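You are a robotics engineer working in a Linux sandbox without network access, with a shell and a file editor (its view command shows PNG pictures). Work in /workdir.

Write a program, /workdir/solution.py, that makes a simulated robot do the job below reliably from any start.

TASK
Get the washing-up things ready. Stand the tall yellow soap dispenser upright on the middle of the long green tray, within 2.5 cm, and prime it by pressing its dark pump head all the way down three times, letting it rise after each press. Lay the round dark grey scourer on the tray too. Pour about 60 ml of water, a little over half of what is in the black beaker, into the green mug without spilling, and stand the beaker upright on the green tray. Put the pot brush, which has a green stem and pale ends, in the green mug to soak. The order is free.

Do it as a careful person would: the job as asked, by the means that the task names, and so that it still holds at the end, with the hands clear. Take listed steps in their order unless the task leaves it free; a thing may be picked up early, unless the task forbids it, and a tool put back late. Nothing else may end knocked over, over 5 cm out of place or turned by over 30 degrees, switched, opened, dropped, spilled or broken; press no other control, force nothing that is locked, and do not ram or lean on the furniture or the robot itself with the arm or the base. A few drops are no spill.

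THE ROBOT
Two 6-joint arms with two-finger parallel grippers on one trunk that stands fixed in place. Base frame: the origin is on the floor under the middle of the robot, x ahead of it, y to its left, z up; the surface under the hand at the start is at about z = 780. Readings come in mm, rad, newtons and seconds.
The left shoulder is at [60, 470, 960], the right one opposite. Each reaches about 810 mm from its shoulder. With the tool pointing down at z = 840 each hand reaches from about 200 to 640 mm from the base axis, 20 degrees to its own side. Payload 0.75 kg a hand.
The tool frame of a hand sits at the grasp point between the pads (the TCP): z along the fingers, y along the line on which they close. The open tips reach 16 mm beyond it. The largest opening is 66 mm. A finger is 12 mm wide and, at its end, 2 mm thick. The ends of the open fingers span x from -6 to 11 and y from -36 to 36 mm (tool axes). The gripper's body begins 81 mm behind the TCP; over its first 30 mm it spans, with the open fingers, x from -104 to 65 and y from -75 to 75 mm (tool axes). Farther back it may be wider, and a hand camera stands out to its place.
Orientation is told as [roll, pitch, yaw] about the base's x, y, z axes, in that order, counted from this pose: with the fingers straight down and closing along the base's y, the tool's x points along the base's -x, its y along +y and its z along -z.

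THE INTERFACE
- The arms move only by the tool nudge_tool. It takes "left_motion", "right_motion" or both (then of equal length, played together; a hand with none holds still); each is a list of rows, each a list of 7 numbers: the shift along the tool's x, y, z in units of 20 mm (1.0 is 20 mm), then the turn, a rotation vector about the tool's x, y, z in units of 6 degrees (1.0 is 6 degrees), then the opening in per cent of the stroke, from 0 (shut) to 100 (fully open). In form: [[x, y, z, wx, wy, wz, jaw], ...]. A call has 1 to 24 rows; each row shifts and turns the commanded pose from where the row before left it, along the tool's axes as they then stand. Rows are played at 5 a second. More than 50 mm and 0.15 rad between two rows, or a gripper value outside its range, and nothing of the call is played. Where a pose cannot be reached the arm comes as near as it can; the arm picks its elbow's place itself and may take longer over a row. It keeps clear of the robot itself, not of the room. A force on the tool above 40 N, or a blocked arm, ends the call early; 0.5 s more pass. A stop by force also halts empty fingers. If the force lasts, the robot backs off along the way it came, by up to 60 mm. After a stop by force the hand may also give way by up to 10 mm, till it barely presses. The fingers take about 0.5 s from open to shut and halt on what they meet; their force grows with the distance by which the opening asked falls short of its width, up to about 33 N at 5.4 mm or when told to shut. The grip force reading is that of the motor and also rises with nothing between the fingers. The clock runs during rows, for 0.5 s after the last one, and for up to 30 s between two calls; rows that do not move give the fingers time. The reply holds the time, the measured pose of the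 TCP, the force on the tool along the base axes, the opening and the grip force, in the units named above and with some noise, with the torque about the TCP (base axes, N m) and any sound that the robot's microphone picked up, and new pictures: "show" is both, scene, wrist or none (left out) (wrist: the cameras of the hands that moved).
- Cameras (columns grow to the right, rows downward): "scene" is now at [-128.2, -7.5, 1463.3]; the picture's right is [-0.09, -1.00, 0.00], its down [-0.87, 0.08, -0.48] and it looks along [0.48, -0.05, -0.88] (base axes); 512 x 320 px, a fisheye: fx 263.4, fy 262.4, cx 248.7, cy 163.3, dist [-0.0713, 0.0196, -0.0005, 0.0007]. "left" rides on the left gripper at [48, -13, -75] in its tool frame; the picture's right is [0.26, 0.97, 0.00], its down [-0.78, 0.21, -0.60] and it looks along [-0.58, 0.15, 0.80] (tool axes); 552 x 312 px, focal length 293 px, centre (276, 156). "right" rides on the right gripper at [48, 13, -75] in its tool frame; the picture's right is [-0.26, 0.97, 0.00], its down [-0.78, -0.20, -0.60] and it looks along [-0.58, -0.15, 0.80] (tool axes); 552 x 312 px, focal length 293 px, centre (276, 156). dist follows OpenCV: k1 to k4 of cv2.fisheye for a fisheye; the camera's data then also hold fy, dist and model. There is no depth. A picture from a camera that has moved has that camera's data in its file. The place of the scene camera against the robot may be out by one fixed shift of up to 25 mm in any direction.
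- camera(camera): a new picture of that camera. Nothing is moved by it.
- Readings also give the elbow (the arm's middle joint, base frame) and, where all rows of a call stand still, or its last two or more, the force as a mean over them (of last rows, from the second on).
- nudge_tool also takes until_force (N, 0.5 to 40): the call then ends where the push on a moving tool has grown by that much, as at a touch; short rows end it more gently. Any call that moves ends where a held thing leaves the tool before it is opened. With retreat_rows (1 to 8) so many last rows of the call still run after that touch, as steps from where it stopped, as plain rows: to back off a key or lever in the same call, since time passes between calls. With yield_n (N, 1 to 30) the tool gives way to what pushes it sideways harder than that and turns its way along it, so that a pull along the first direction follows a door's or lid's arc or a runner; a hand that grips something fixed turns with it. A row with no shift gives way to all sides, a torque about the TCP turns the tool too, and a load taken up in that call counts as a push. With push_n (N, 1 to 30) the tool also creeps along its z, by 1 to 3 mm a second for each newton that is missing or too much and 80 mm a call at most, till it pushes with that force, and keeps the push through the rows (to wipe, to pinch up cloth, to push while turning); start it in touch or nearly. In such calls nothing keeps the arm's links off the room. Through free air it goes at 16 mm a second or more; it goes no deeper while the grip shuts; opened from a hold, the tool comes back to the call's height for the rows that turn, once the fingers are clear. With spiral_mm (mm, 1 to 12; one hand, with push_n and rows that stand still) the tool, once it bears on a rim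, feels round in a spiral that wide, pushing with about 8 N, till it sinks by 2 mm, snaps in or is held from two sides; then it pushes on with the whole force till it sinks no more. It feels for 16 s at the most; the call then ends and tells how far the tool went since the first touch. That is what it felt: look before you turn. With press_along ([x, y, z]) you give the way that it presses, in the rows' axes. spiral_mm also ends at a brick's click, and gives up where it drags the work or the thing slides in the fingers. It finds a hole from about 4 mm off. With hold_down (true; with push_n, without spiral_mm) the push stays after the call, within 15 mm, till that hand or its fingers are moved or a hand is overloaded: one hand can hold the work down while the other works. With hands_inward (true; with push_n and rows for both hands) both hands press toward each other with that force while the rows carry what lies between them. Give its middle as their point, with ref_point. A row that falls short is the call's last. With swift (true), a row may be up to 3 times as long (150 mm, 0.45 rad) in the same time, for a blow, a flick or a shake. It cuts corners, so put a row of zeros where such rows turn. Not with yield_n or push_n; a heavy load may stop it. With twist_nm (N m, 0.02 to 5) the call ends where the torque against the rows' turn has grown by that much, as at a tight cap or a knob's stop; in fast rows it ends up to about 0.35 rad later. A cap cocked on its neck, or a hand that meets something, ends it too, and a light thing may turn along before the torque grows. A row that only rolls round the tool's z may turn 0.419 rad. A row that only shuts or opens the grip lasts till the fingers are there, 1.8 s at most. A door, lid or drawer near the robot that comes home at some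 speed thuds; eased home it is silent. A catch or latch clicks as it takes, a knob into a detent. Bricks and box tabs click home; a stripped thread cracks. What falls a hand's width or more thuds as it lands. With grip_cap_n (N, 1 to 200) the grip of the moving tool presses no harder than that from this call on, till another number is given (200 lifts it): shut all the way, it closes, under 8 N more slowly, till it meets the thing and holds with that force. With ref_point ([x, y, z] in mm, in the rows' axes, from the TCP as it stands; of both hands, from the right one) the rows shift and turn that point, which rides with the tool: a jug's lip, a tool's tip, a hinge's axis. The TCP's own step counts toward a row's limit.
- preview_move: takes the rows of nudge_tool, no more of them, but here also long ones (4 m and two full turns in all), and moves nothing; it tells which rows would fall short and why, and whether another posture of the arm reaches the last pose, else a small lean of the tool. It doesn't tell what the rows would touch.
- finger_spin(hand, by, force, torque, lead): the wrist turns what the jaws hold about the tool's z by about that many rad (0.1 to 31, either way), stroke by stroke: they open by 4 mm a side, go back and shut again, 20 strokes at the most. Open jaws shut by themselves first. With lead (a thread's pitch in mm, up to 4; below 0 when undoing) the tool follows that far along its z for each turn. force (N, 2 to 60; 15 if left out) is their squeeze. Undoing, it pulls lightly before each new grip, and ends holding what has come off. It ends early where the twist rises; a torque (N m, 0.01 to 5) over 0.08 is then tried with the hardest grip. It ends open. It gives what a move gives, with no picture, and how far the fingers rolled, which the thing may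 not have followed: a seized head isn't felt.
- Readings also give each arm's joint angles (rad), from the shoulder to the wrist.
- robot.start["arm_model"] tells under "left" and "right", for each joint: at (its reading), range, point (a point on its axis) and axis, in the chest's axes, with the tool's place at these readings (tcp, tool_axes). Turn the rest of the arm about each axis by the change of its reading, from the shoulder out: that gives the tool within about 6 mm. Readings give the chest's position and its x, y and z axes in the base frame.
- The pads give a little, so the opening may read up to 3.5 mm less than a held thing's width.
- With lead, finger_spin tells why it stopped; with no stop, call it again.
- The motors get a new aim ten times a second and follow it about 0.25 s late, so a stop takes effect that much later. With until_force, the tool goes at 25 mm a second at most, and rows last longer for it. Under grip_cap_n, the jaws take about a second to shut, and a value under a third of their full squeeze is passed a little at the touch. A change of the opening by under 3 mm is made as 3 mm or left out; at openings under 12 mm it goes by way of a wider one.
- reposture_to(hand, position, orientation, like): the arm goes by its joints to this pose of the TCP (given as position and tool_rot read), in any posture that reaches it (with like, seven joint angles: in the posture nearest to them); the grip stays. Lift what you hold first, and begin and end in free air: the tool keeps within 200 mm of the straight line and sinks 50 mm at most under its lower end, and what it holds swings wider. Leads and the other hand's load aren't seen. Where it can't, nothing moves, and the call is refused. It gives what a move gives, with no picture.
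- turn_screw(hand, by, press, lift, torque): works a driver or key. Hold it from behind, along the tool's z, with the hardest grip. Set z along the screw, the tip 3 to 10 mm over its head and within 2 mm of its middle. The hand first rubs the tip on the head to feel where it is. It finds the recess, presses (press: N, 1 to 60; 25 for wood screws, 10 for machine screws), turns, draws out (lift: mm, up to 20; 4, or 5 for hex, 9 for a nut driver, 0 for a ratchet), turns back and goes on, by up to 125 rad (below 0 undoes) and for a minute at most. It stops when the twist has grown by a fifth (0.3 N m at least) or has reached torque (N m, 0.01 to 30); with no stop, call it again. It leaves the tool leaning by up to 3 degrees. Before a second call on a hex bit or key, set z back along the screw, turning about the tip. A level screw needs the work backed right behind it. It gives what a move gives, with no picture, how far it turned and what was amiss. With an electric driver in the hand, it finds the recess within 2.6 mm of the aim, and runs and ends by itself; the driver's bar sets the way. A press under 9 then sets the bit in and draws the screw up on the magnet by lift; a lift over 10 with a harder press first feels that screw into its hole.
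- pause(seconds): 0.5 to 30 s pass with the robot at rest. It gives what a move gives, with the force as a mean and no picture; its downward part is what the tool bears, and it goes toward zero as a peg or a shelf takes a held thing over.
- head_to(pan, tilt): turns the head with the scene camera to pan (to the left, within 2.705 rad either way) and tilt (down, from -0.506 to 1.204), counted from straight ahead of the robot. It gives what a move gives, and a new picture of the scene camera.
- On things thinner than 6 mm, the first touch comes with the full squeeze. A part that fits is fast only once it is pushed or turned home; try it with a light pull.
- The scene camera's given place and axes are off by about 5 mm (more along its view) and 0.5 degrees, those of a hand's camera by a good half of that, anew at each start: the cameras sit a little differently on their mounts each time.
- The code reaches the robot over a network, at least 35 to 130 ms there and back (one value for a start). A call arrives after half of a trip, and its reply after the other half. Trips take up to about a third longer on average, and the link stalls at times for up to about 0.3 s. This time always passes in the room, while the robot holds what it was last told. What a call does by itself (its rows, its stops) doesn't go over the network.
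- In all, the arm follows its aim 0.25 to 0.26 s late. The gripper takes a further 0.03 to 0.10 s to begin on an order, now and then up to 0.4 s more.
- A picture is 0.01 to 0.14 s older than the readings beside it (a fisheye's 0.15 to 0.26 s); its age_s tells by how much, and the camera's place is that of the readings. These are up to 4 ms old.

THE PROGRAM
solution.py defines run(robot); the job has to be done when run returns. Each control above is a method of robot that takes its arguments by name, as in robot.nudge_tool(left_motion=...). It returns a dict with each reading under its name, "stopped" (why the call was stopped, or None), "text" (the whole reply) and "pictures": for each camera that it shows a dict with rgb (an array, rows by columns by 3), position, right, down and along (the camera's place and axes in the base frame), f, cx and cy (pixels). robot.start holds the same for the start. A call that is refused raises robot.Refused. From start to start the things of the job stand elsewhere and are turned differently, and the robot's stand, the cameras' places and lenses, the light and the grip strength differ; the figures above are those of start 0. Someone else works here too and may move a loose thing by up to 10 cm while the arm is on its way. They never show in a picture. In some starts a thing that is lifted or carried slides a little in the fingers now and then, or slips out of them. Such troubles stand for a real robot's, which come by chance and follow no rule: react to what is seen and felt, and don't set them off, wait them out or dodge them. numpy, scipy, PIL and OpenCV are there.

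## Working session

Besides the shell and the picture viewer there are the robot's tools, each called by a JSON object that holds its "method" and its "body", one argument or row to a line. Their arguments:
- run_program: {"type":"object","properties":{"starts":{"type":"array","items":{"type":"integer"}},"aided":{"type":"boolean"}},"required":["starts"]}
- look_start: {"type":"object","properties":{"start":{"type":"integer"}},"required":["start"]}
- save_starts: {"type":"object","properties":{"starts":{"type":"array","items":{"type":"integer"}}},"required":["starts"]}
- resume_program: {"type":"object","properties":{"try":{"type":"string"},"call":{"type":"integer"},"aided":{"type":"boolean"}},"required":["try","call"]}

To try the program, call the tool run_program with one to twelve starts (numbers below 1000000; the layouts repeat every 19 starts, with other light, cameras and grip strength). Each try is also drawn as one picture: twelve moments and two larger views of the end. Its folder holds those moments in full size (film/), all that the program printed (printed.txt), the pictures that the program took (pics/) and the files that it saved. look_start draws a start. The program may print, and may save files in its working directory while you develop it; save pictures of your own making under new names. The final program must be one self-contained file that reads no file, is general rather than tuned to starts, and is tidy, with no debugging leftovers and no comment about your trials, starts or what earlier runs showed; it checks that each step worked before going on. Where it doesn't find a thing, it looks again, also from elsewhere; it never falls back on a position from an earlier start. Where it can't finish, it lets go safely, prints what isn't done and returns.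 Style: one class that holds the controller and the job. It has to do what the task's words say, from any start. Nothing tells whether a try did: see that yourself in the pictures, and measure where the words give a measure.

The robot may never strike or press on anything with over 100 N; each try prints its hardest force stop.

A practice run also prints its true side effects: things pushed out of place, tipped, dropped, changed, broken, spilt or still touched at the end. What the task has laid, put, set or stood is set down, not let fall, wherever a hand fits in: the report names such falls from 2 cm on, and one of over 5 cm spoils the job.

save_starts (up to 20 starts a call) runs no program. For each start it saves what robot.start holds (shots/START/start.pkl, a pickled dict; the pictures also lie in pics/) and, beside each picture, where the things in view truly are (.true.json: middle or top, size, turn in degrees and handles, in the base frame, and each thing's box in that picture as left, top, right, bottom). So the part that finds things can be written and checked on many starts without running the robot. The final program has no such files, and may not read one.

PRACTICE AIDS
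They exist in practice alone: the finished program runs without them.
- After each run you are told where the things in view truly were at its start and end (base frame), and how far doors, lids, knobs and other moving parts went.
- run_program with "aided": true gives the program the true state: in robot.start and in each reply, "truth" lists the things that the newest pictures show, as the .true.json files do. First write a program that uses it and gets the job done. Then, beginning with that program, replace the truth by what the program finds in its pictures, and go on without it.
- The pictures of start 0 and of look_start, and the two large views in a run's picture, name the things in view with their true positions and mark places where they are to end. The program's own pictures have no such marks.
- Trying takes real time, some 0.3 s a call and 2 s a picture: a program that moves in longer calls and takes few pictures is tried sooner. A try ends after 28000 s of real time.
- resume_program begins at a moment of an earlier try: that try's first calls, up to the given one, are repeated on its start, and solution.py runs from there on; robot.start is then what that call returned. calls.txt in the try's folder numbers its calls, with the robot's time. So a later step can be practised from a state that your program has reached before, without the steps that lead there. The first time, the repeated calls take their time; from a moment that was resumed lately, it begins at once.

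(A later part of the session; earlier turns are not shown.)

```bash
cd /workdir; cat src/p5_move.py src/p6_plan.py
```

```text
    # Moving

    def joints(self, hand):
        """The joint angles as they read."""
        return np.delete(self.readings[hand + "_joint angles"], 2)

    def joint_errors(self, hand):
        return self.state[SLOT[hand + " joints"]]

    def pose_at(self, hand, joints):
        """Where the tool truly is when the joints read so."""
        return forward(hand, joints + self.joint_errors(hand))

    def misreading(self, hand, joints, errors):
        """What takes a pose on the hand from where it reads to where it is."""
        return forward(hand, joints + errors) @ np.linalg.inv(forward(hand, joints))

    def read_pose(self, hand):
        roll, pitch, yaw = self.readings[hand + "_tool_rot"]
        return shift(self.readings[hand + "_position"]) @ turn(Z, yaw) @ turn(Y, pitch) @ turn(X, roll) @ turn(Y, np.pi)

    def tool(self, hand):
        return self.misreading(hand, self.joints(hand), self.joint_errors(hand)) @ self.read_pose(hand)

    def solve(self, hand, poses):
        """The joint readings that truly bring the tool to these poses; NaN where none do."""
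        joints = inverse(hand, poses) - self.joint_errors(hand)
        joints[~np.all((joints > JOINT_LOW + 0.04) & (joints < JOINT_HIGH - 0.04), -1)] = np.nan
        return joints

    def follow(self, hand, poses):
        """The joint path from where the arm is through poses."""
        path = self.solve(hand, poses)
        if not np.all(np.abs(np.diff([self.joints(hand), *path], axis=0)) < 1.6):
            raise Setback(f"the {hand} hand cannot reach its goal")
        return path

    def commands_for(self, hand, start, path):
        """The commands under which the soft joints follow a path."""
        arm, commands = self.arms[hand], []
        reaches = np.linalg.norm((place_of(forward(hand, path)) - SHOULDER[hand])[:, :2], axis=1)
        for before, joints, reach in zip([start, *path], path, reaches):
            arm.sliding = np.clip(arm.sliding + (joints - before) / (0.2 * DEG), -1, 1)
            command = (joints + arm.trim[0] - reach * SAG_BY_REACH
                       + arm.sliding * (arm.trim[1] + FRICTION + reach * FRICTION_BY_REACH))
            commands.append(np.clip(command, JOINT_LOW + 0.01, JOINT_HIGH - 0.01))
        return np.array(commands)

    def by_turns(self, hand, path):
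        """The path with shoulder and elbow taking turns wherever they work against each other at a stretch.

        The force reading includes the joints' friction, and that of both at once would stop the arm.
        """
        both, rows = np.array([0, 1, 1, 0, 0, 0]), [self.joints(hand)]
        for joints in path:
            shoulder, elbow = (joints - rows[-1])[1:3] / DEG
            hard = self.arms[hand].stopped or (self.held_by(hand) == "dispenser" and shoulder < -0.1)
            if joints[2] < (80 if hard else 43) * DEG and min(shoulder, elbow) < -0.1 and max(shoulder, elbow) > -0.3:
                lifted = np.where(both, np.minimum(rows[-1], joints), joints)
                rows.extend(np.repeat([rows[-1] - 0.5 * DEG * both, lifted - 0.5 * DEG * both, lifted], 2, 0))
            rows.append(joints)
        return np.array(rows[1:])

    def rows_for(self, hand, commands, swift=False):
        """Joint commands as rows for the robot, split where they are too long."""
        arm = self.arms[hand]
        poses = [forward(hand, arm.command)]
        for start, end in zip([arm.command, *commands], commands):
            step = to_vector(np.linalg.inv(poses[-1]) @ forward(hand, end))
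            length = max(np.linalg.norm(step[:3]) / 46, np.linalg.norm(step[3:]) / 0.14)
            poses.extend(forward(hand, np.linspace(start, end, int(length / (3 if swift else 1)) + 2)[1:]))
        steps = to_vector(np.linalg.inv(poses[:-1]) @ np.array(poses[1:])) / np.repeat([20, 6 * DEG], 3)
        return np.column_stack([steps, np.full(len(steps), arm.jaw)]).tolist()

    def in_reach(self, hand, commands):
        """Whether the robot expects to play all of some swift commands."""
        return "fall short" not in self.robot.preview_move(**{hand + "_motion": self.rows_for(hand, commands, True)})["text"]

    def send(self, hand, commands, **options):
        """Play joint commands, one a row; tell whether all were played."""
        arm, rows = self.arms[hand], self.rows_for(hand, commands, **options)
        for first in range(0, len(rows), 24):
            self.readings = self.robot.nudge_tool(**{hand + "_motion": rows[first:first + 24]}, **options)
            arm.stopped = bool(self.readings["stopped"])
            if arm.stopped or any("out of reach" in key for key in self.readings):
                arm.command, arm.sliding = self.joints(hand), np.zeros(6)
                return False
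        arm.command = commands[-1]
        return True

    def glide(self, hand, path, pace, free=True):
        """Follow a joint path at pace (mm a row), easing in and out; in free air, learn from the miss."""
        path = refine(np.vstack([self.joints(hand), path]), 0.02)
        poses = forward(hand, path)
        steps = to_vector(np.linalg.inv(poses[:-1]) @ poses[1:])
        effort = np.max([np.linalg.norm(steps[:, :3], axis=1) / pace,
                         np.linalg.norm(steps[:, 3:], axis=1) / (0.04 + 0.002 * pace),
                         np.abs(np.diff(path, axis=0)).max(1) / 0.13], 0)
        rows = np.r_[0, np.cumsum(effort + 1e-6)]
        marks = np.linspace(0, rows[-1], int(rows[-1] / (9 if self.held_by(hand) else 19)) + 2)
        for start, end in zip(marks, marks[1:]):
            count = int(end - start) + (3 if end - start > 2 else 2)
            speeds = np.minimum(np.minimum(np.arange(count), np.arange(count)[::-1]) + 0.7, 3)
            progress = start + (end - start) * np.cumsum(speeds) / speeds.sum()
            piece = np.column_stack([np.interp(progress, rows, angles) for angles in path.T])
            played = self.send(hand, self.commands_for(hand, self.joints(hand), self.by_turns(hand, piece)))
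            self.check_hold(hand)
            if not played:
                return False
        if free:
            arm, miss = self.arms[hand], path[-1] - self.joints(hand)
            miss = np.clip(miss, -1.5 * DEG, 1.5 * DEG)
            arm.trim = np.clip(arm.trim + [0.6 * miss, 0.25 * miss * arm.sliding], *TRIM_RANGE)
        return True

    def miss(self, hand, pose):
        return np.linalg.norm(place_of(self.tool(hand) - pose))

    def move_to(self, hand, pose, pace, free=False):
        """Move straight to a pose; a stop on the way gets one more go."""
        if not any(self.glide(hand, self.follow(hand, between(self.tool(hand), pose)), pace, free) for _ in range(2)):
            raise Setback(f"the {hand} hand is held up")

    def home_in(self, hand, pose, within):
        """In free air, go on correcting till the tool is that near to a pose, or at length twice that."""
        for allowed in np.linspace(within, 2 * within, 5):
            if self.miss(hand, pose) < allowed:
                return
            self.move_to(hand, pose, 10, free=True)
        if self.miss(hand, pose) > max(2 * within, 7):
            raise Setback(f"the {hand} hand does not get to its goal")

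    def sink(self, hand, step, reach):
        """Lower the aim step by step; after each, yield how far the tool has sunk, lags, and just went."""
        start, aim, sunk = self.tool(hand), self.joints(hand), 0.0
        for depth in np.arange(step, reach, step):
            path = inverse(hand, shift(0, 0, [-depth]) @ start) - self.joint_errors(hand)
            if not np.all(np.abs(path - aim) < 0.5) or not self.send(hand, self.commands_for(hand, aim, path)):
                return
            aim, before, sunk = path[-1], sunk, place_of(start - self.tool(hand))[Z]
            yield sunk, depth - sunk, sunk - before

    def set_jaw(self, hand, width):
        """Open or shut the fingers to a width, and tell the width that they come to."""
        arm = self.arms[hand]
        arm.jaw = float(np.clip(100 * width / OPENING, 0, 100))
        self.send(hand, np.tile(arm.command, (3, 1)))
        return self.readings[hand + "_width"]

    def rest_joints(self, hand):
        return self.solve(hand, aimed([290, 470 * SIDE[hand], TABLE + 400], 0, np.pi / 2))

    def wake(self, hand):
        """Bring an arm to its resting pose, from where its commands are counted."""
        joints = self.rest_joints(hand)
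        pose = forward(hand, joints)
        self.readings = self.robot.reposture_to(hand=hand, position=place_of(pose).tolist(), orientation=[0.0] * 3,
                                                like=np.insert(joints, 2, 0).tolist())
        self.arms[hand].command = joints

    # Planning

    def layout(self):
        """The stance of each thing that stands somewhere known."""
        return {name: self.stance(name) for name in self.standing()}

    def held_by(self, hand):
        return next((name for name, thing in self.things.items() if thing.hand == hand), None)

    def clutter_gap(self, points):
        """How far points are from whatever else the pictures have shown on the table."""
        if self.room is None:
            relief = self.relief.reshape(len(RELIEF_GRID[X]), -1, 1)
            self.room = ndimage.distance_transform_edt(np.arange(1, 40) * RELIEF_STEP >= relief) * RELIEF_STEP
        cells = (points - [RELIEF_GRID[X][0], RELIEF_GRID[Y][0], TABLE]) / RELIEF_STEP
        inside = np.clip(cells, 0, np.subtract(self.room.shape, 1))
        nearest = tuple(np.moveaxis(inside.round().astype(int), -1, 0))
        return self.room[nearest] + RELIEF_STEP * np.linalg.norm(cells - inside, axis=-1)

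    def crowding(self, centres, reaches, layout):
        """The cost of balls (..., count, 3) that come near the things of a layout."""
        cost = np.zeros(centres.shape[:-2])
        for name, stance in layout.items():
            x, y, z = np.moveaxis(transform(np.linalg.inv(stance), centres), -1, 0)
            gaps = [np.hypot(np.maximum(np.hypot(x - middle, y) - radius, 0), z - np.clip(z, bottom, top))
                    for middle, radius, bottom, top in COLUMNS[name]]
            if name == "tray":
                gaps = [np.hypot(beyond_rim(stance, centres), np.maximum(z - HEIGHT[name], 0)) + 5]
            cost += nearness((np.min(gaps, 0) - reaches).min(-1)) * (0.4 if name == "tray" else 1)
        return cost

    def risk(self, hand, joints, layout, slack=0.0, load=False):
        """The cost of postures by how near the arm, and with load what it holds, comes to anything."""
        centres, radii = self.balls(hand, joints, load)
        reaches = radii * np.where(np.arange(len(radii)) < len(HAND_BALLS) + 9, 1.4, 1) + 4 + slack
        floor = centres[..., Z] - self.table_top() - 1.25 * radii - slack
        clutter = (self.clutter_gap(centres) - reaches).min(-1)
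        others, other_radii = (part[::3] for part in self.balls(OTHER[hand], self.joints(OTHER[hand])))
        apart = np.linalg.norm(centres[..., ::3, None, :] - others, axis=-1) - other_radii - radii[::3, None] - 90
        body = np.linalg.norm(np.maximum(centres[..., [X, Z]] - PLATFORM, 0), axis=-1) - radii - 4
        return (self.crowding(centres, reaches, layout) + excess(-floor.min(-1), 0, 3) + excess(-clutter, -5, 12)
                + nearness(apart.min((-2, -1))) + nearness(body.min(-1)))

    def rate(self, hand, poses, layout):
        """Rate options that are each a run of tool poses (hold, option, step); failures bring in some chance."""
        joints = self.solve(hand, poses)
        possible = ~np.isnan(joints).any((2, 3))
        runs, cost = joints[possible], np.full(possible.shape, np.inf)
        if len(runs):
            jumps = excess(np.abs(np.diff(runs, axis=1)).max(-1), 0.6, 0.3).sum(1)
            cost[possible] = (self.risk(hand, runs, layout) + strain(runs)).max(1) + jumps
        cost += 0.5 * self.failures[self.task] * self.random.random(cost.shape)
        return SimpleNamespace(cost=cost, joints=np.nan_to_num(joints), poses=poses)

    def stops_at(self, hand, name, holds, point, layout, azimuths=None):
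        """Ways to have a thing stand at a point in the hand: lifted, standing, and with the hand drawn back."""
        azimuths = bearing(hand, point) + AZIMUTHS if azimuths is None else azimuths
        poses = shift(point) @ turn(Z, azimuths) @ holds[:, None]
        in_mug = name in BRUSHES and np.linalg.norm(point - place_of(layout["mug"])) < 25
        runs = np.stack([shift(0, 0, HEIGHT["mug"] + 35 if in_mug else HOVER_HEIGHT) @ poses, poses,
                         poses @ shift(0, 0, -STAND_OFF)], 2)
        stops = self.rate(hand, runs, {other: layout[other] for other in layout
                                       if other != name and not (in_mug and other == "mug")})
        stops.cost += 0.3 * (1 - np.cos(azimuths - bearing(hand, point)))
        return stops

    def stops_to_pour(self, hand, holds, layout):
        """Ways to wait beside the mug, low if there is room, and to tip the beaker forward or to one side."""
        mug, others = place_of(layout["mug"]), {name: layout[name] for name in layout if name != "beaker"}
        azimuths, sides, heights = (grid.ravel() for grid in np.meshgrid(
            bearing(hand, mug) + AZIMUTHS, POUR_SIDES, [CARRY_HEIGHT, HEIGHT["mug"]]))
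        headings = (azimuths + sides)[:, None]
        beakers = np.concatenate([beside(mug, headings, np.column_stack([heights, 0 * heights + HEIGHT["mug"]])),
                                  pouring(mug, headings, np.array([38, 57, 76]) * DEG, POUR_GAP)], 1)
        stops = self.rate(hand, beakers @ turn(Z, -sides)[:, None] @ holds[:, None, None], others)
        stops.cost += (self.crowding(transform(beakers[:, 0], np.array([[0, 0, 20], [0, 0, 70]])), 36, others)
                       + (sides / (60 * DEG)) ** 2 + 1.5 * (heights > CARRY_HEIGHT)
                       + excess(-stops.joints[:, :, 2:, 2].min(2), -55 * DEG, 10 * DEG))
        stops.headings, stops.sides = azimuths + sides, sides
        return stops

    def choose(self, chain, joints=None):
        """The best first of some stops that follow each other with one hold: (cost, hold, option)."""
        def change(before, after):
            return 0.4 * (before[..., 3] - after[..., 3]) ** 2

        cost = chain[-1].cost
        for stops, later in zip(chain[-2::-1], chain[::-1]):
            cost = stops.cost + (change(stops.joints[:, :, None, 0], later.joints[:, None, :, 0]) + cost[:, None]).min(2)
        if joints is not None:
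            cost = cost + change(joints, chain[0].joints[:, :, 0])
        return cost.min(), *np.unravel_index(cost.argmin(), cost.shape)

    def plan_move(self, name, goal, layout, pour, hands=HANDS):
        """The best hand and grasp to bring a thing to a goal, by way of the mug if it is to be poured."""
        plans = []
        for hand in hands:
            holds, stance = holds_on(name), layout[name]
            yaw = np.arctan2(stance[Y, X], stance[X, X])
            azimuths = {"brush": np.array([yaw, yaw + np.pi]), "fallen brush": np.array([yaw])}.get(name)
            chain = [self.stops_at(hand, name, LYING @ holds if name == "fallen brush" else holds, place_of(stance),
                                   layout, azimuths),
                     self.stops_at(hand, name, holds, goal, layout)]
            if name == "dispenser":
                chain[0].cost += excess(np.linalg.norm((place_of(stance) - SHOULDER[hand])[:2]), LIFTING_REACH, 35)
            if pour and np.isfinite(self.choose(chain)[0]):
                chain.insert(1, self.stops_to_pour(hand, holds, layout))
            cost, hold, option = self.choose(chain)
            plans.append(SimpleNamespace(cost=cost, name=name, hand=hand, pour=pour, origin=place_of(stance),
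                                         grasp=chain[0].poses[hold, option, 1], ready=chain[0].joints[hold, option, 2]))
        return min(plans, key=lambda plan: plan.cost)

    def plan_press(self, layout, hands=HANDS):
        """The best hand and pose to set shut fingertips on the pump head."""
        stance, plans = layout["dispenser"], []
        head = transform(stance, np.array([[3, 0, HEIGHT["dispenser"]]]))[0]
        dips = np.arange(15, 61, 9)[:, None] * DEG
        for hand in hands:
            azimuths = bearing(hand, head) + AZIMUTHS
            poses = aimed(head, azimuths, dips) @ shift(-TIP)
            stops = self.rate(hand, shift(0, 0, [35, -30]) @ poses[:, :, None],
                              {name: layout[name] for name in layout if name != "dispenser"})
            over_nozzle = np.maximum(-np.cos(azimuths - np.arctan2(stance[Y, X], stance[X, X])), 0)
            stops.cost += excess(-dips, -40 * DEG, 20 * DEG) * (1 + over_nozzle)
            cost, dip, option = self.choose([stops])
            plans.append(SimpleNamespace(cost=cost, hand=hand, ready=stops.joints[dip, option, 0], origin=place_of(stance),
                                         touch=poses[dip, option]))
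        return min(plans, key=lambda plan: plan.cost)

    def has_room(self, name, layout, spots, radius):
        """Whether the table is bare within a radius of each spot."""
        others = {other: layout[other] for other in layout if other not in (name, "tray")}
        return ((self.crowding(spots[:, None] + [0, 0, 10], radius - 10, others) < 0.4)
                & (self.clutter_gap(spots) > radius) & (beyond_rim(layout["tray"], spots) > radius))

    def free_spots(self, name, layout):
        """Points on the table where a thing can stand with room around it."""
        spots = np.array([(x, y, self.table_top()) for x in range(300, 561, 50) for y in range(-300, 301, 50)])
        roomy = self.has_room(name, layout, spots, 60)
        if not roomy.any():
            raise Setback(f"there is no room for the {name}")
        return spots[roomy]

    def viewpoint(self, hand, point, distance):
        """The best posture from which the hand's camera sees a point between the fingertips: (cost, joints)."""
        eye = EYE * [1, SIDE[hand], 1]
        ray = unit([0, 0, TIP[Z]] - eye)
        stretch, drop, swing = (grid.ravel() for grid in np.meshgrid(
            [1, 1.2, 1.45, 1.75], np.arange(-8, 33, 8) * DEG, np.arange(-45, 46, 15) * DEG))
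        poses = (aimed(point, bearing(hand, point) + swing, VIEW_DIP - drop + np.arctan2(-ray[X], ray[Z]))
                 @ shift(-eye - distance * stretch[:, None] * ray))
        layout = self.layout()
        stops = self.rate(hand, poses[None, :, None], layout)
        sight = point + np.linspace(0.1, 1, 14)[:, None] * (transform(poses, eye[None]) - point)
        hiding = {name: stance for name, stance in layout.items()
                  if name != "tray" and np.linalg.norm((place_of(stance) - point)[:2]) > 30}
        centres, radii = self.balls(OTHER[hand], self.joints(OTHER[hand]), load=True)
        past_arm = (np.linalg.norm(sight[:, :, None] - centres, axis=-1) - radii).min((1, 2))
        stops.cost += (np.minimum(self.crowding(sight, 15, hiding), 5) + np.minimum(excess(-past_arm, -45, 15), 9)
                       + 2 * (stretch - 1) + (drop / (13 * DEG)) ** 2 + (swing / (50 * DEG)) ** 2)
        cost, _, option = self.choose([stops], self.joints(hand))
        return cost, stops.joints[0, option, 0]

    def route(self, hand, goal):
        """The safest short joint path to a goal, by a net of waypoints; what is held stays low and upright."""
        ends, name = np.array([self.joints(hand), goal]), self.held_by(hand)
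        first, last = self.pose_at(hand, ends)
        shares = np.r_[np.zeros(11), np.ones(11), self.random.uniform(0.1, 0.9, 40 if name else 24)]
        offsets = np.column_stack([self.random.normal(0, 55, (len(shares), 2)), self.random.uniform(0, 240, len(shares))])
        offsets[:4] = offsets[11:15] = np.outer([35, 75, 125, 190], [0, 0, 1])
        poses = shift(place_of(first) + shares[:, None] * place_of(last - first) + offsets)
        if name:
            poses[np.r_[4:7, 15:18, 38:62], Z, 3] = self.table_top() + CARRY_HEIGHT + self.hold_of(hand)[Z, 3]
        swing = to_vector(last @ np.linalg.inv(first))[3:]
        poses[:, :3, :3] = Rotation.from_rotvec(shares[:, None] * swing).as_matrix() @ first[:3, :3]
        nodes = np.vstack([ends, self.rest_joints(hand), self.solve(hand, poses)])
        nodes = nodes[~np.isnan(nodes).any(1)]
        starts, stops = np.triu_indices(len(nodes), 1)
        places = place_of(forward(hand, nodes))
        lengths = np.maximum(np.linalg.norm(places[stops] - places[starts], axis=1),
                             150 * np.abs(nodes[stops] - nodes[starts]).max(1))
        counts = (lengths / 28).astype(int) + 1
        edge = np.repeat(np.arange(len(counts)), counts)
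        along = (np.arange(len(edge)) - np.repeat(np.cumsum(counts) - counts, counts) + 0.5) / counts[edge]
        samples = nodes[starts[edge]] + along[:, None] * (nodes[stops] - nodes[starts])[edge]
        cost = 0.3 + self.risk(hand, samples, self.layout(), slack=10, load=True) + 0.3 * strain(samples)
        if name:
            stances = self.pose_at(hand, samples) @ self.things[name].grip
            cost += 0.8 * np.clip((stances[:, Z, 3] - self.table_top() - HOVER_HEIGHT) / 30, 0, 1)
            if name != "brush":
                cost += excess(np.arccos(np.minimum(stances[:, Z, Z], 1)), 3 * DEG, 4 * DEG)
        net = np.zeros((len(nodes), len(nodes)))
        net[starts, stops] = 0.1 + np.bincount(edge, cost) * lengths / counts / 100
        before = csgraph.dijkstra(net, directed=False, indices=1, return_predecessors=True)[1]
        order = [0]
        while order[-1] != 1:
            order.append(before[order[-1]])
        return nodes[order[1:]]

    def goal_of(self, name, layout, side):
        """Where a thing's foot belongs; side (+1, -1) tells at which end of the tray the beaker stands."""
        if name in BRUSHES:
            return place_of(layout["mug"]) + [0, 0, FLOOR]
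        along = layout["tray"][:3, X] * np.sign(layout["tray"][Y, X])
        return place_of(layout["tray"]) + [0, 0, FLOOR] + along * side * TRAY_END * {"beaker": 1, "scourer": -1}.get(name, 0)

    def plan_order(self, todo, layout, side, known):
        """The cost of moving all these things in the best order, and the plan for the first of them."""
        if todo and todo not in known:
            ways = []
            for name in sorted(todo):
                if name not in BRUSHES or not self.must_pour() or "beaker" not in todo:
                    goal = self.goal_of(name, layout, side)
                    plan = self.plan_move(name, goal, layout, name == "beaker" and self.must_pour())
                    later = self.plan_order(todo - {name}, {**layout, name: shift(goal)}, side, known)[0]
                    cost = min(plan.cost, RELAY_COST[name == "scourer"] + 2)
                    ways.append((cost * (1 + 0.01 * len(todo)) + later, plan))
            known[todo] = min(ways, key=lambda way: way[0])
        return known.get(todo, (0, None))

    def plan_relay(self, name, goal, layout, pour):
        """The best spot on the table from which a thing can go on to a goal in a second move: (cost, plan, spot)."""
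        spots, ways = self.free_spots(name, layout), []
        for spot in spots[np.argsort(np.linalg.norm(spots[:, :2] - [430, 0], axis=1))[:14]]:
            for early in {pour, False}:
                first = self.plan_move(name, spot, layout, early)
                second = self.plan_move(name, goal, {**layout, name: shift(spot)}, pour and not early)
                ways.append((first.cost + second.cost + RELAY_COST[name == "scourer"] + second.pour, first, spot))
        return min(ways, key=lambda way: way[0])
```

```bash
cd /workdir; cat src/p7_job.py
```

```text
    # Handling

    def check_hold(self, hand):
        """Make sure that the fingers still hold what they held, and as they held it."""
        name = self.held_by(hand)
        if not name or -4 < self.readings[hand + "_width"] - self.arms[hand].width < 0.9:
            return
        thing, self.arms[hand].width = self.things[name], self.readings[hand + "_width"]
        if self.arms[hand].width < 4:
            self.settle(name, self.stance(name), 40)
            thing.dropped = thing.doubtful = True
            raise Setback(f"the {name} has slipped from the fingers")
        thing.grip = thing.grip @ shift(0, 0, -SLIDE)
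        raise Setback(f"the {name} has slid in the fingers")

    def travel(self, hand, goal):
        """Go to a posture by the safest route."""
        if not any(self.glide(hand, self.route(hand, goal), 18 if self.held_by(hand) else 32) for _ in range(3)):
            raise Setback(f"the {hand} arm is held up")

    def park(self, hand):
        if np.abs(self.joints(hand) - self.rest_joints(hand)).max() > 0.15:
            self.travel(hand, self.rest_joints(hand))
        if self.arms[hand].jaw < 100:
            self.set_jaw(hand, OPENING)

    def inspect(self, hands, point, distance):
        """Look at a point with the hand that has the better view of it."""
        (cost, joints), hand = min(((self.viewpoint(hand, point, distance), hand) for hand in hands),
                                   key=lambda choice: choice[0][0])
        if cost > HOPELESS:
            raise Setback("there is no place to look from")
        self.travel(hand, joints)
        return self.look(hand)

    def middle_of(self, name):
        return place_of(self.stance(name)) + [0, 0, HEIGHT[name] / 2]

    def examine(self, hand, name, distance):
        """Take a close look at a thing, which has to be there."""
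        view = self.inspect([hand], self.middle_of(name), distance)
        if name not in view.seen:
            self.things[name].doubtful = True
            raise Setback(f"the {name} is not where it seemed to be")
        return view

    def confirm(self, name, busy):
        """See where a thing is now, if need be with the hand that is not busy."""
        if name not in self.look("scene").seen:
            seen = self.inspect([OTHER[busy]], self.middle_of(name), 380).seen
            self.park(OTHER[busy])
            if name not in seen:
                raise Setback(f"the {name} is not to be seen")

    def aim(self, plan):
        """The planned grasp, corrected by what the hand's camera shows now."""
        seen = plan.name in self.look(plan.hand).seen
        moved = place_of(self.stance(plan.name)) - plan.origin
        if not seen or np.linalg.norm(moved) > 15:
            raise Setback(f"the {plan.name} is no longer where it was")
        return shift(moved) @ plan.grasp

    def pick_up(self, plan):
        """Take hold of a thing and lift it."""
        hand, name, arm, manner = plan.hand, plan.name, self.arms[plan.hand], GRASPS[plan.name]
        self.travel(hand, plan.ready)
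        self.look("scene")
        self.home_in(hand, self.aim(plan) @ shift(0, 0, min(manner.short, 0) - 34), 1.5)
        grasp = self.aim(plan)
        arm.release, arm.bare_trim = OPENING, arm.trim
        self.move_to(hand, grasp, 7)
        if self.miss(hand, grasp) > 8 or abs(self.set_jaw(hand, 0) - manner.width) > 6:
            raise Setback(f"the {name} is not between the fingers")
        arm.width, arm.release = self.readings[hand + "_width"], manner.release
        grip = np.linalg.inv(self.tool(hand)) @ self.stance(name)
        if name == "fallen brush":
            name, grip = self.rename(name, "brush"), grip @ LYING @ turn(Z, np.pi / 2)
        off_centre = transform(grip, np.array([[0, 0, manner.height]]))[0, Y]
        self.things[name].hand, self.things[name].grip = hand, shift(0, -off_centre, 0) @ grip
        self.home_in(hand, shift(0, 0, CARRY_HEIGHT) @ self.tool(hand), 8)
        self.look("scene")

    def hold_of(self, hand):
        """The tool's pose on what it holds, in a frame at the foot whose x is the tool's azimuth."""
        hold = np.linalg.inv(self.things[self.held_by(hand)].grip)
        return turn(Z, np.arctan2(hold[X, Y], hold[Y, Y])) @ hold

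    def hover(self, hand, base, stops_for):
        """Carry what is held to the best of some stops, again if it or the base has moved: (stops, option)."""
        thing = self.things[self.held_by(hand)]
        for _ in range(4):
            stops, before, grip = stops_for(), place_of(self.stance(base)), thing.grip
            cost, _, option = self.choose([stops], self.joints(hand))
            if cost > HOPELESS:
                raise Setback(f"the {hand} hand cannot get to the {base}")
            self.travel(hand, stops.joints[0, option, 0])
            self.confirm(base, hand)
            if np.linalg.norm(place_of(self.stance(base)) - before) < 8 and thing.grip is grip:
                return stops, option
        raise Setback(f"the {base} does not stay in its place")

    def put_down(self, hand, goal):
        """Carry what is held to goal() and stand it there."""
        name = self.held_by(hand)
        stops, option = self.hover(hand, "mug" if name == "brush" else "tray", lambda: self.stops_at(
            hand, name, self.hold_of(hand)[None], goal(), self.layout()))
        above, standing = stops.poses[0, option, :2]
        correction = shift(goal() - place_of(standing @ self.things[name].grip))
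        self.home_in(hand, correction @ above, GRASPS[name].leeway)
        self.move_to(hand, shift(0, 0, 28) @ correction @ standing, 8)
        self.lower(hand)

    def lower(self, hand):
        """Lower what is held till it stands, and let go."""
        name = self.held_by(hand)
        commands, stalls = [self.arms[hand].command], 0
        for _, lag, went in self.sink(hand, 4, place_of(self.stance(name))[Z] - TABLE + SLIDE + 28):
            commands.append(self.arms[hand].command)
            stalls = stalls + 1 if went < 1.6 else 0
            due = place_of(self.stance(name))[Z] < self.table_top() + FLOOR + 7
            if stalls >= 2 and lag > (8 if due else 26):
                break
        else:
            self.check_hold(hand)
            raise Setback(f"the {name} has not come to stand")
        self.send(hand, [commands[-stalls - 1]])
        self.settle(name, self.stance(name), 4)
        self.things[name].dropped = False
        self.let_go(hand)

    def let_go(self, hand):
        """Open the fingers, and draw them back from what they are around."""
        arm = self.arms[hand]
        self.set_jaw(hand, arm.release)
        arm.release, arm.trim = None, arm.bare_trim
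        self.move_to(hand, self.tool(hand) @ shift(0, 0, -STAND_OFF), 9)

    def set_aside(self, hand):
        """Stand what is held on the table: right where it is if there is room, else on a free spot."""
        name, layout = self.held_by(hand), self.layout()
        stance = self.stance(name)
        below = np.r_[place_of(stance)[:2], self.table_top()]
        lowered = self.solve(hand, shift(below - place_of(stance)) @ self.tool(hand))
        if (stance[Z, Z] > 0.99 and self.has_room(name, layout, below[None], 40)[0]
                and not np.isnan(lowered).any() and self.risk(hand, lowered, layout) < 6):
            return self.lower(hand)
        spots = self.free_spots(name, layout)
        costs = [self.choose([self.stops_at(hand, name, self.hold_of(hand)[None], spot, layout)], self.joints(hand))[0]
                 + np.linalg.norm(spot - below) / 200 for spot in spots]
        self.put_down(hand, lambda: spots[np.argmin(costs)])

    def pour(self, hand, in_beaker):
        """Tip the held beaker over the mug, briskly so that the water does not cling, and right it again."""
        stops, option = self.hover(hand, "mug", lambda: self.stops_to_pour(hand, self.hold_of(hand)[None], self.layout()))
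        mug, heading = place_of(self.stance("mug")), stops.headings[option]
        hold, grip = turn(Z, -stops.sides[option]) @ self.hold_of(hand), self.things["beaker"].grip
        upright = beside(mug, heading, HEIGHT["mug"]) @ hold
        low = brim_tilt(in_beaker) - 9 * DEG
        high = brim_tilt(in_beaker - PORTION + self.in_mug) + POUR_LEAD
        down, up = np.arange(high, low, -POUR_RATES[0])[::-1], np.r_[np.arange(high, low, -POUR_RATES[1]), low]
        self.move_to(hand, upright, 12, free=True)
        try:
            self.home_in(hand, pouring(mug, heading, low, POUR_GAP) @ hold, 2.5)
            self.look("scene")
            if np.linalg.norm(place_of(self.stance("mug")) - mug) > 10 or self.things["beaker"].grip is not grip:
                raise Setback("the beaker's lip is not over the mug")
            path = self.follow(hand, pouring(mug, heading, np.r_[down, up], POUR_GAP + np.r_[0 * down, 6 * (up < high)]) @ hold)
            commands = self.commands_for(hand, self.joints(hand), path)
            if not self.in_reach(hand, commands):
                raise Setback("the pour is out of reach")
            self.pours, self.in_mug, self.gauged = self.pours + 1, PORTION, False
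            self.send(hand, commands, swift=True)
        finally:
            self.move_to(hand, upright, 12)

    def bring(self, plan, goal):
        """Move a thing to goal(), and pour from it on the way if that is the plan."""
        hand, name = plan.hand, plan.name
        if name not in BRUSHES:
            self.inspect([hand], goal() + [0, 0, 30], 360)
        if name in BRUSHES or plan.pour:
            self.examine(hand, "mug", 320)
        view = self.examine(hand, name, 270)
        in_beaker = self.water_in(view, name) if plan.pour else 0
        plan = self.plan_move(name, goal(), self.layout(), plan.pour, [hand])
        if plan.cost > HOPELESS or in_beaker is None:
            raise Setback(f"the {name} cannot be taken as planned")
        self.pick_up(plan)
        if plan.pour:
            self.pour(hand, in_beaker)
        self.put_down(hand, goal)

    def deliver(self, plan, goal):
        """Bring a thing to goal(), or first to a handier spot on the table if the direct move is a poor one."""
        if plan.cost > max(RELAY_COST):
            cost, first, spot = self.plan_relay(plan.name, goal(), self.layout(), plan.pour)
            if cost < plan.cost:
                return self.bring(first, lambda: spot)
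        self.bring(plan, goal)

    def press(self, hand, touch):
        """Press the pump head down till it stops, and let it rise."""
        self.home_in(hand, shift(0, 0, 14) @ touch, 2.5)
        height, bottomed = place_of(self.tool(hand) - touch)[Z], False
        for sunk, lag, went in self.sink(hand, 8, 120):
            bottomed = lag > 40 and went < 1.2
            if bottomed or sunk - height > PUMP_TRAVEL + 14:
                break
        depth = place_of(touch - self.tool(hand))[Z]
        self.move_to(hand, shift(0, 0, 28) @ touch, 8)
        if not bottomed or depth < PUMP_TRAVEL / 2:
            raise Setback("the pump head has not gone down")
        self.presses += 1

    def prime(self):
        hand = self.plan_press(self.layout()).hand
        self.examine(hand, "dispenser", 330)
        plan = self.plan_press(self.layout(), [hand])
        if plan.cost > HOPELESS:
            raise Setback("the pump head is out of reach")
        self.set_jaw(hand, 0)
        self.travel(hand, plan.ready)
        self.confirm("dispenser", hand)
        moved = place_of(self.stance("dispenser")) - plan.origin
        if np.linalg.norm(moved) > 10:
            raise Setback("the dispenser is no longer where it was")
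        while self.presses < PRESSES:
            self.press(hand, shift(moved) @ plan.touch)

    # The job

    def must_pour(self):
        return self.in_mug < PORTION - 12 and self.pours < 3

    def in_place(self, name):
        base = "mug" if name == "brush" else "tray"
        if not {name, base} <= set(self.known()) or self.things[name].dropped or name == "fallen brush":
            return False
        point = place_of(self.stance(name))
        if name == "dispenser":
            return np.linalg.norm((point - place_of(self.stance(base)))[:2]) < 18
        return self.rests_on(base, point, 8 if name == "brush" else 24)

    def undone(self):
        jobs = [f"the {name} is not in its place" for name in self.things if name in GRASPS and not self.in_place(name)]
        if abs(self.in_mug - PORTION) > 12:
            jobs.append(f"the mug holds about {self.in_mug:.0f} ml")
        if self.presses < PRESSES:
            jobs.append(f"the pump has been pressed {self.presses} times")
        return jobs

    def seek(self, name):
        """Look for a thing with the hands' cameras: where it was, and then all over the table."""
        thing = self.things[name]
        points = [self.middle_of(name)] * thing.found + [np.array([440, y, TABLE]) for y in (0, 200, -200, 380, -400)]
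        for number, point in enumerate(points):
            view = self.inspect(HANDS, point, 450 if number else 330)
            self.park(view.camera)
            if any(self.things[seen] is thing for seen in view.seen):
                return
            thing.doubtful = thing.found
        self.failures[name] += 2

    def take_stock(self):
        """With both arms out of the way, see where everything is and how much water the mug holds."""
        seen = self.look("scene").seen
        for name in list(self.things):
            if name in self.things and name not in seen and self.failures[name] < MOST_FAILURES:
                self.seek(name)
        if not self.gauged and "mug" in self.known():
            view = self.inspect(HANDS, self.middle_of("mug"), 240)
            self.park(view.camera)
            water = self.water_in(view, "mug")
            self.in_mug, self.gauged = self.in_mug if water is None else water, True

    def next_step(self):
        """Do the next piece of the job; tell whether there was one."""
        layout, known = self.layout(), self.known()
        wanted = [name for name in self.things if name in GRASPS and self.failures[name] < MOST_FAILURES
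                  and (not self.in_place(name) or name == "beaker" and self.must_pour())]
        watered = not self.must_pour() or "beaker" in known or "beaker" not in wanted
        todo = frozenset(name for name in wanted if {name, "tray"} <= set(known) and (name not in BRUSHES or watered)
                         and ("mug" in known or name not in BRUSHES and (name != "beaker" or not self.must_pour())))
        if todo:
            taken = [side for side in (1, -1) for name in ("beaker", "scourer") if self.in_place(name)
                     and np.linalg.norm(place_of(layout[name]) - self.goal_of(name, layout, side)) < TRAY_END]
            (_, plan), side = min(((self.plan_order(todo, layout, side, {}), side) for side in taken[:1] or (1, -1)),
                                  key=lambda choice: choice[0][0])
            self.task = plan.name
            self.deliver(plan, lambda: self.goal_of(plan.name, self.layout(), side))
        elif self.presses < PRESSES and self.in_place("dispenser") and self.failures["pump"] < MOST_FAILURES:
            self.task = "pump"
            self.prime()
        else:
            return bool(wanted) and max(self.failures["tray"], self.failures["mug"]) < MOST_FAILURES
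        return True

    def clear_hands(self):
        """Stand down whatever is held, and bring both arms to rest."""
        for hand in HANDS:
            if self.held_by(hand):
                self.set_aside(hand)
            elif self.arms[hand].release:
                self.let_go(hand)
        for hand in HANDS:
            self.park(hand)

    def get_ready(self):
        """Rest the arms, turn the head to the table, and let all three cameras see it."""
        for hand in HANDS:
            self.wake(hand)
        self.readings = self.robot.head_to(pan=0.0, tilt=HEAD_TILT)
        self.look("scene")
        self.ready = True
        for hand in HANDS:
            self.sight_fingers(hand)
        for hand in HANDS:
            self.inspect([hand], np.array([460, 70 * SIDE[hand], TABLE + 20]), 470)
            self.park(hand)

    def give_up(self):
        """Leave off safely: lower what is still held where it is, and draw the arms back."""
        for hand in HANDS if self.ready else ():
            with contextlib.suppress(Setback, self.robot.Refused):
                if self.held_by(hand):
                    self.lower(hand)
                elif self.arms[hand].release:
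                    self.let_go(hand)
                self.park(hand)

    def run(self):
        for _ in range(MOST_ROUNDS):
            try:
                if not self.ready:
                    self.get_ready()
                self.clear_hands()
                self.take_stock()
                if not self.next_step():
                    break
            except (Setback, self.robot.Refused) as setback:
                self.failures[self.task] += 1
                print(f"Trying again: {setback}.")
        else:
            self.give_up()
        print("Not done: " + "; ".join(self.undone()) + "." if self.undone() else "All is done.")


def run(robot):
    WashingUp(robot).run()
```

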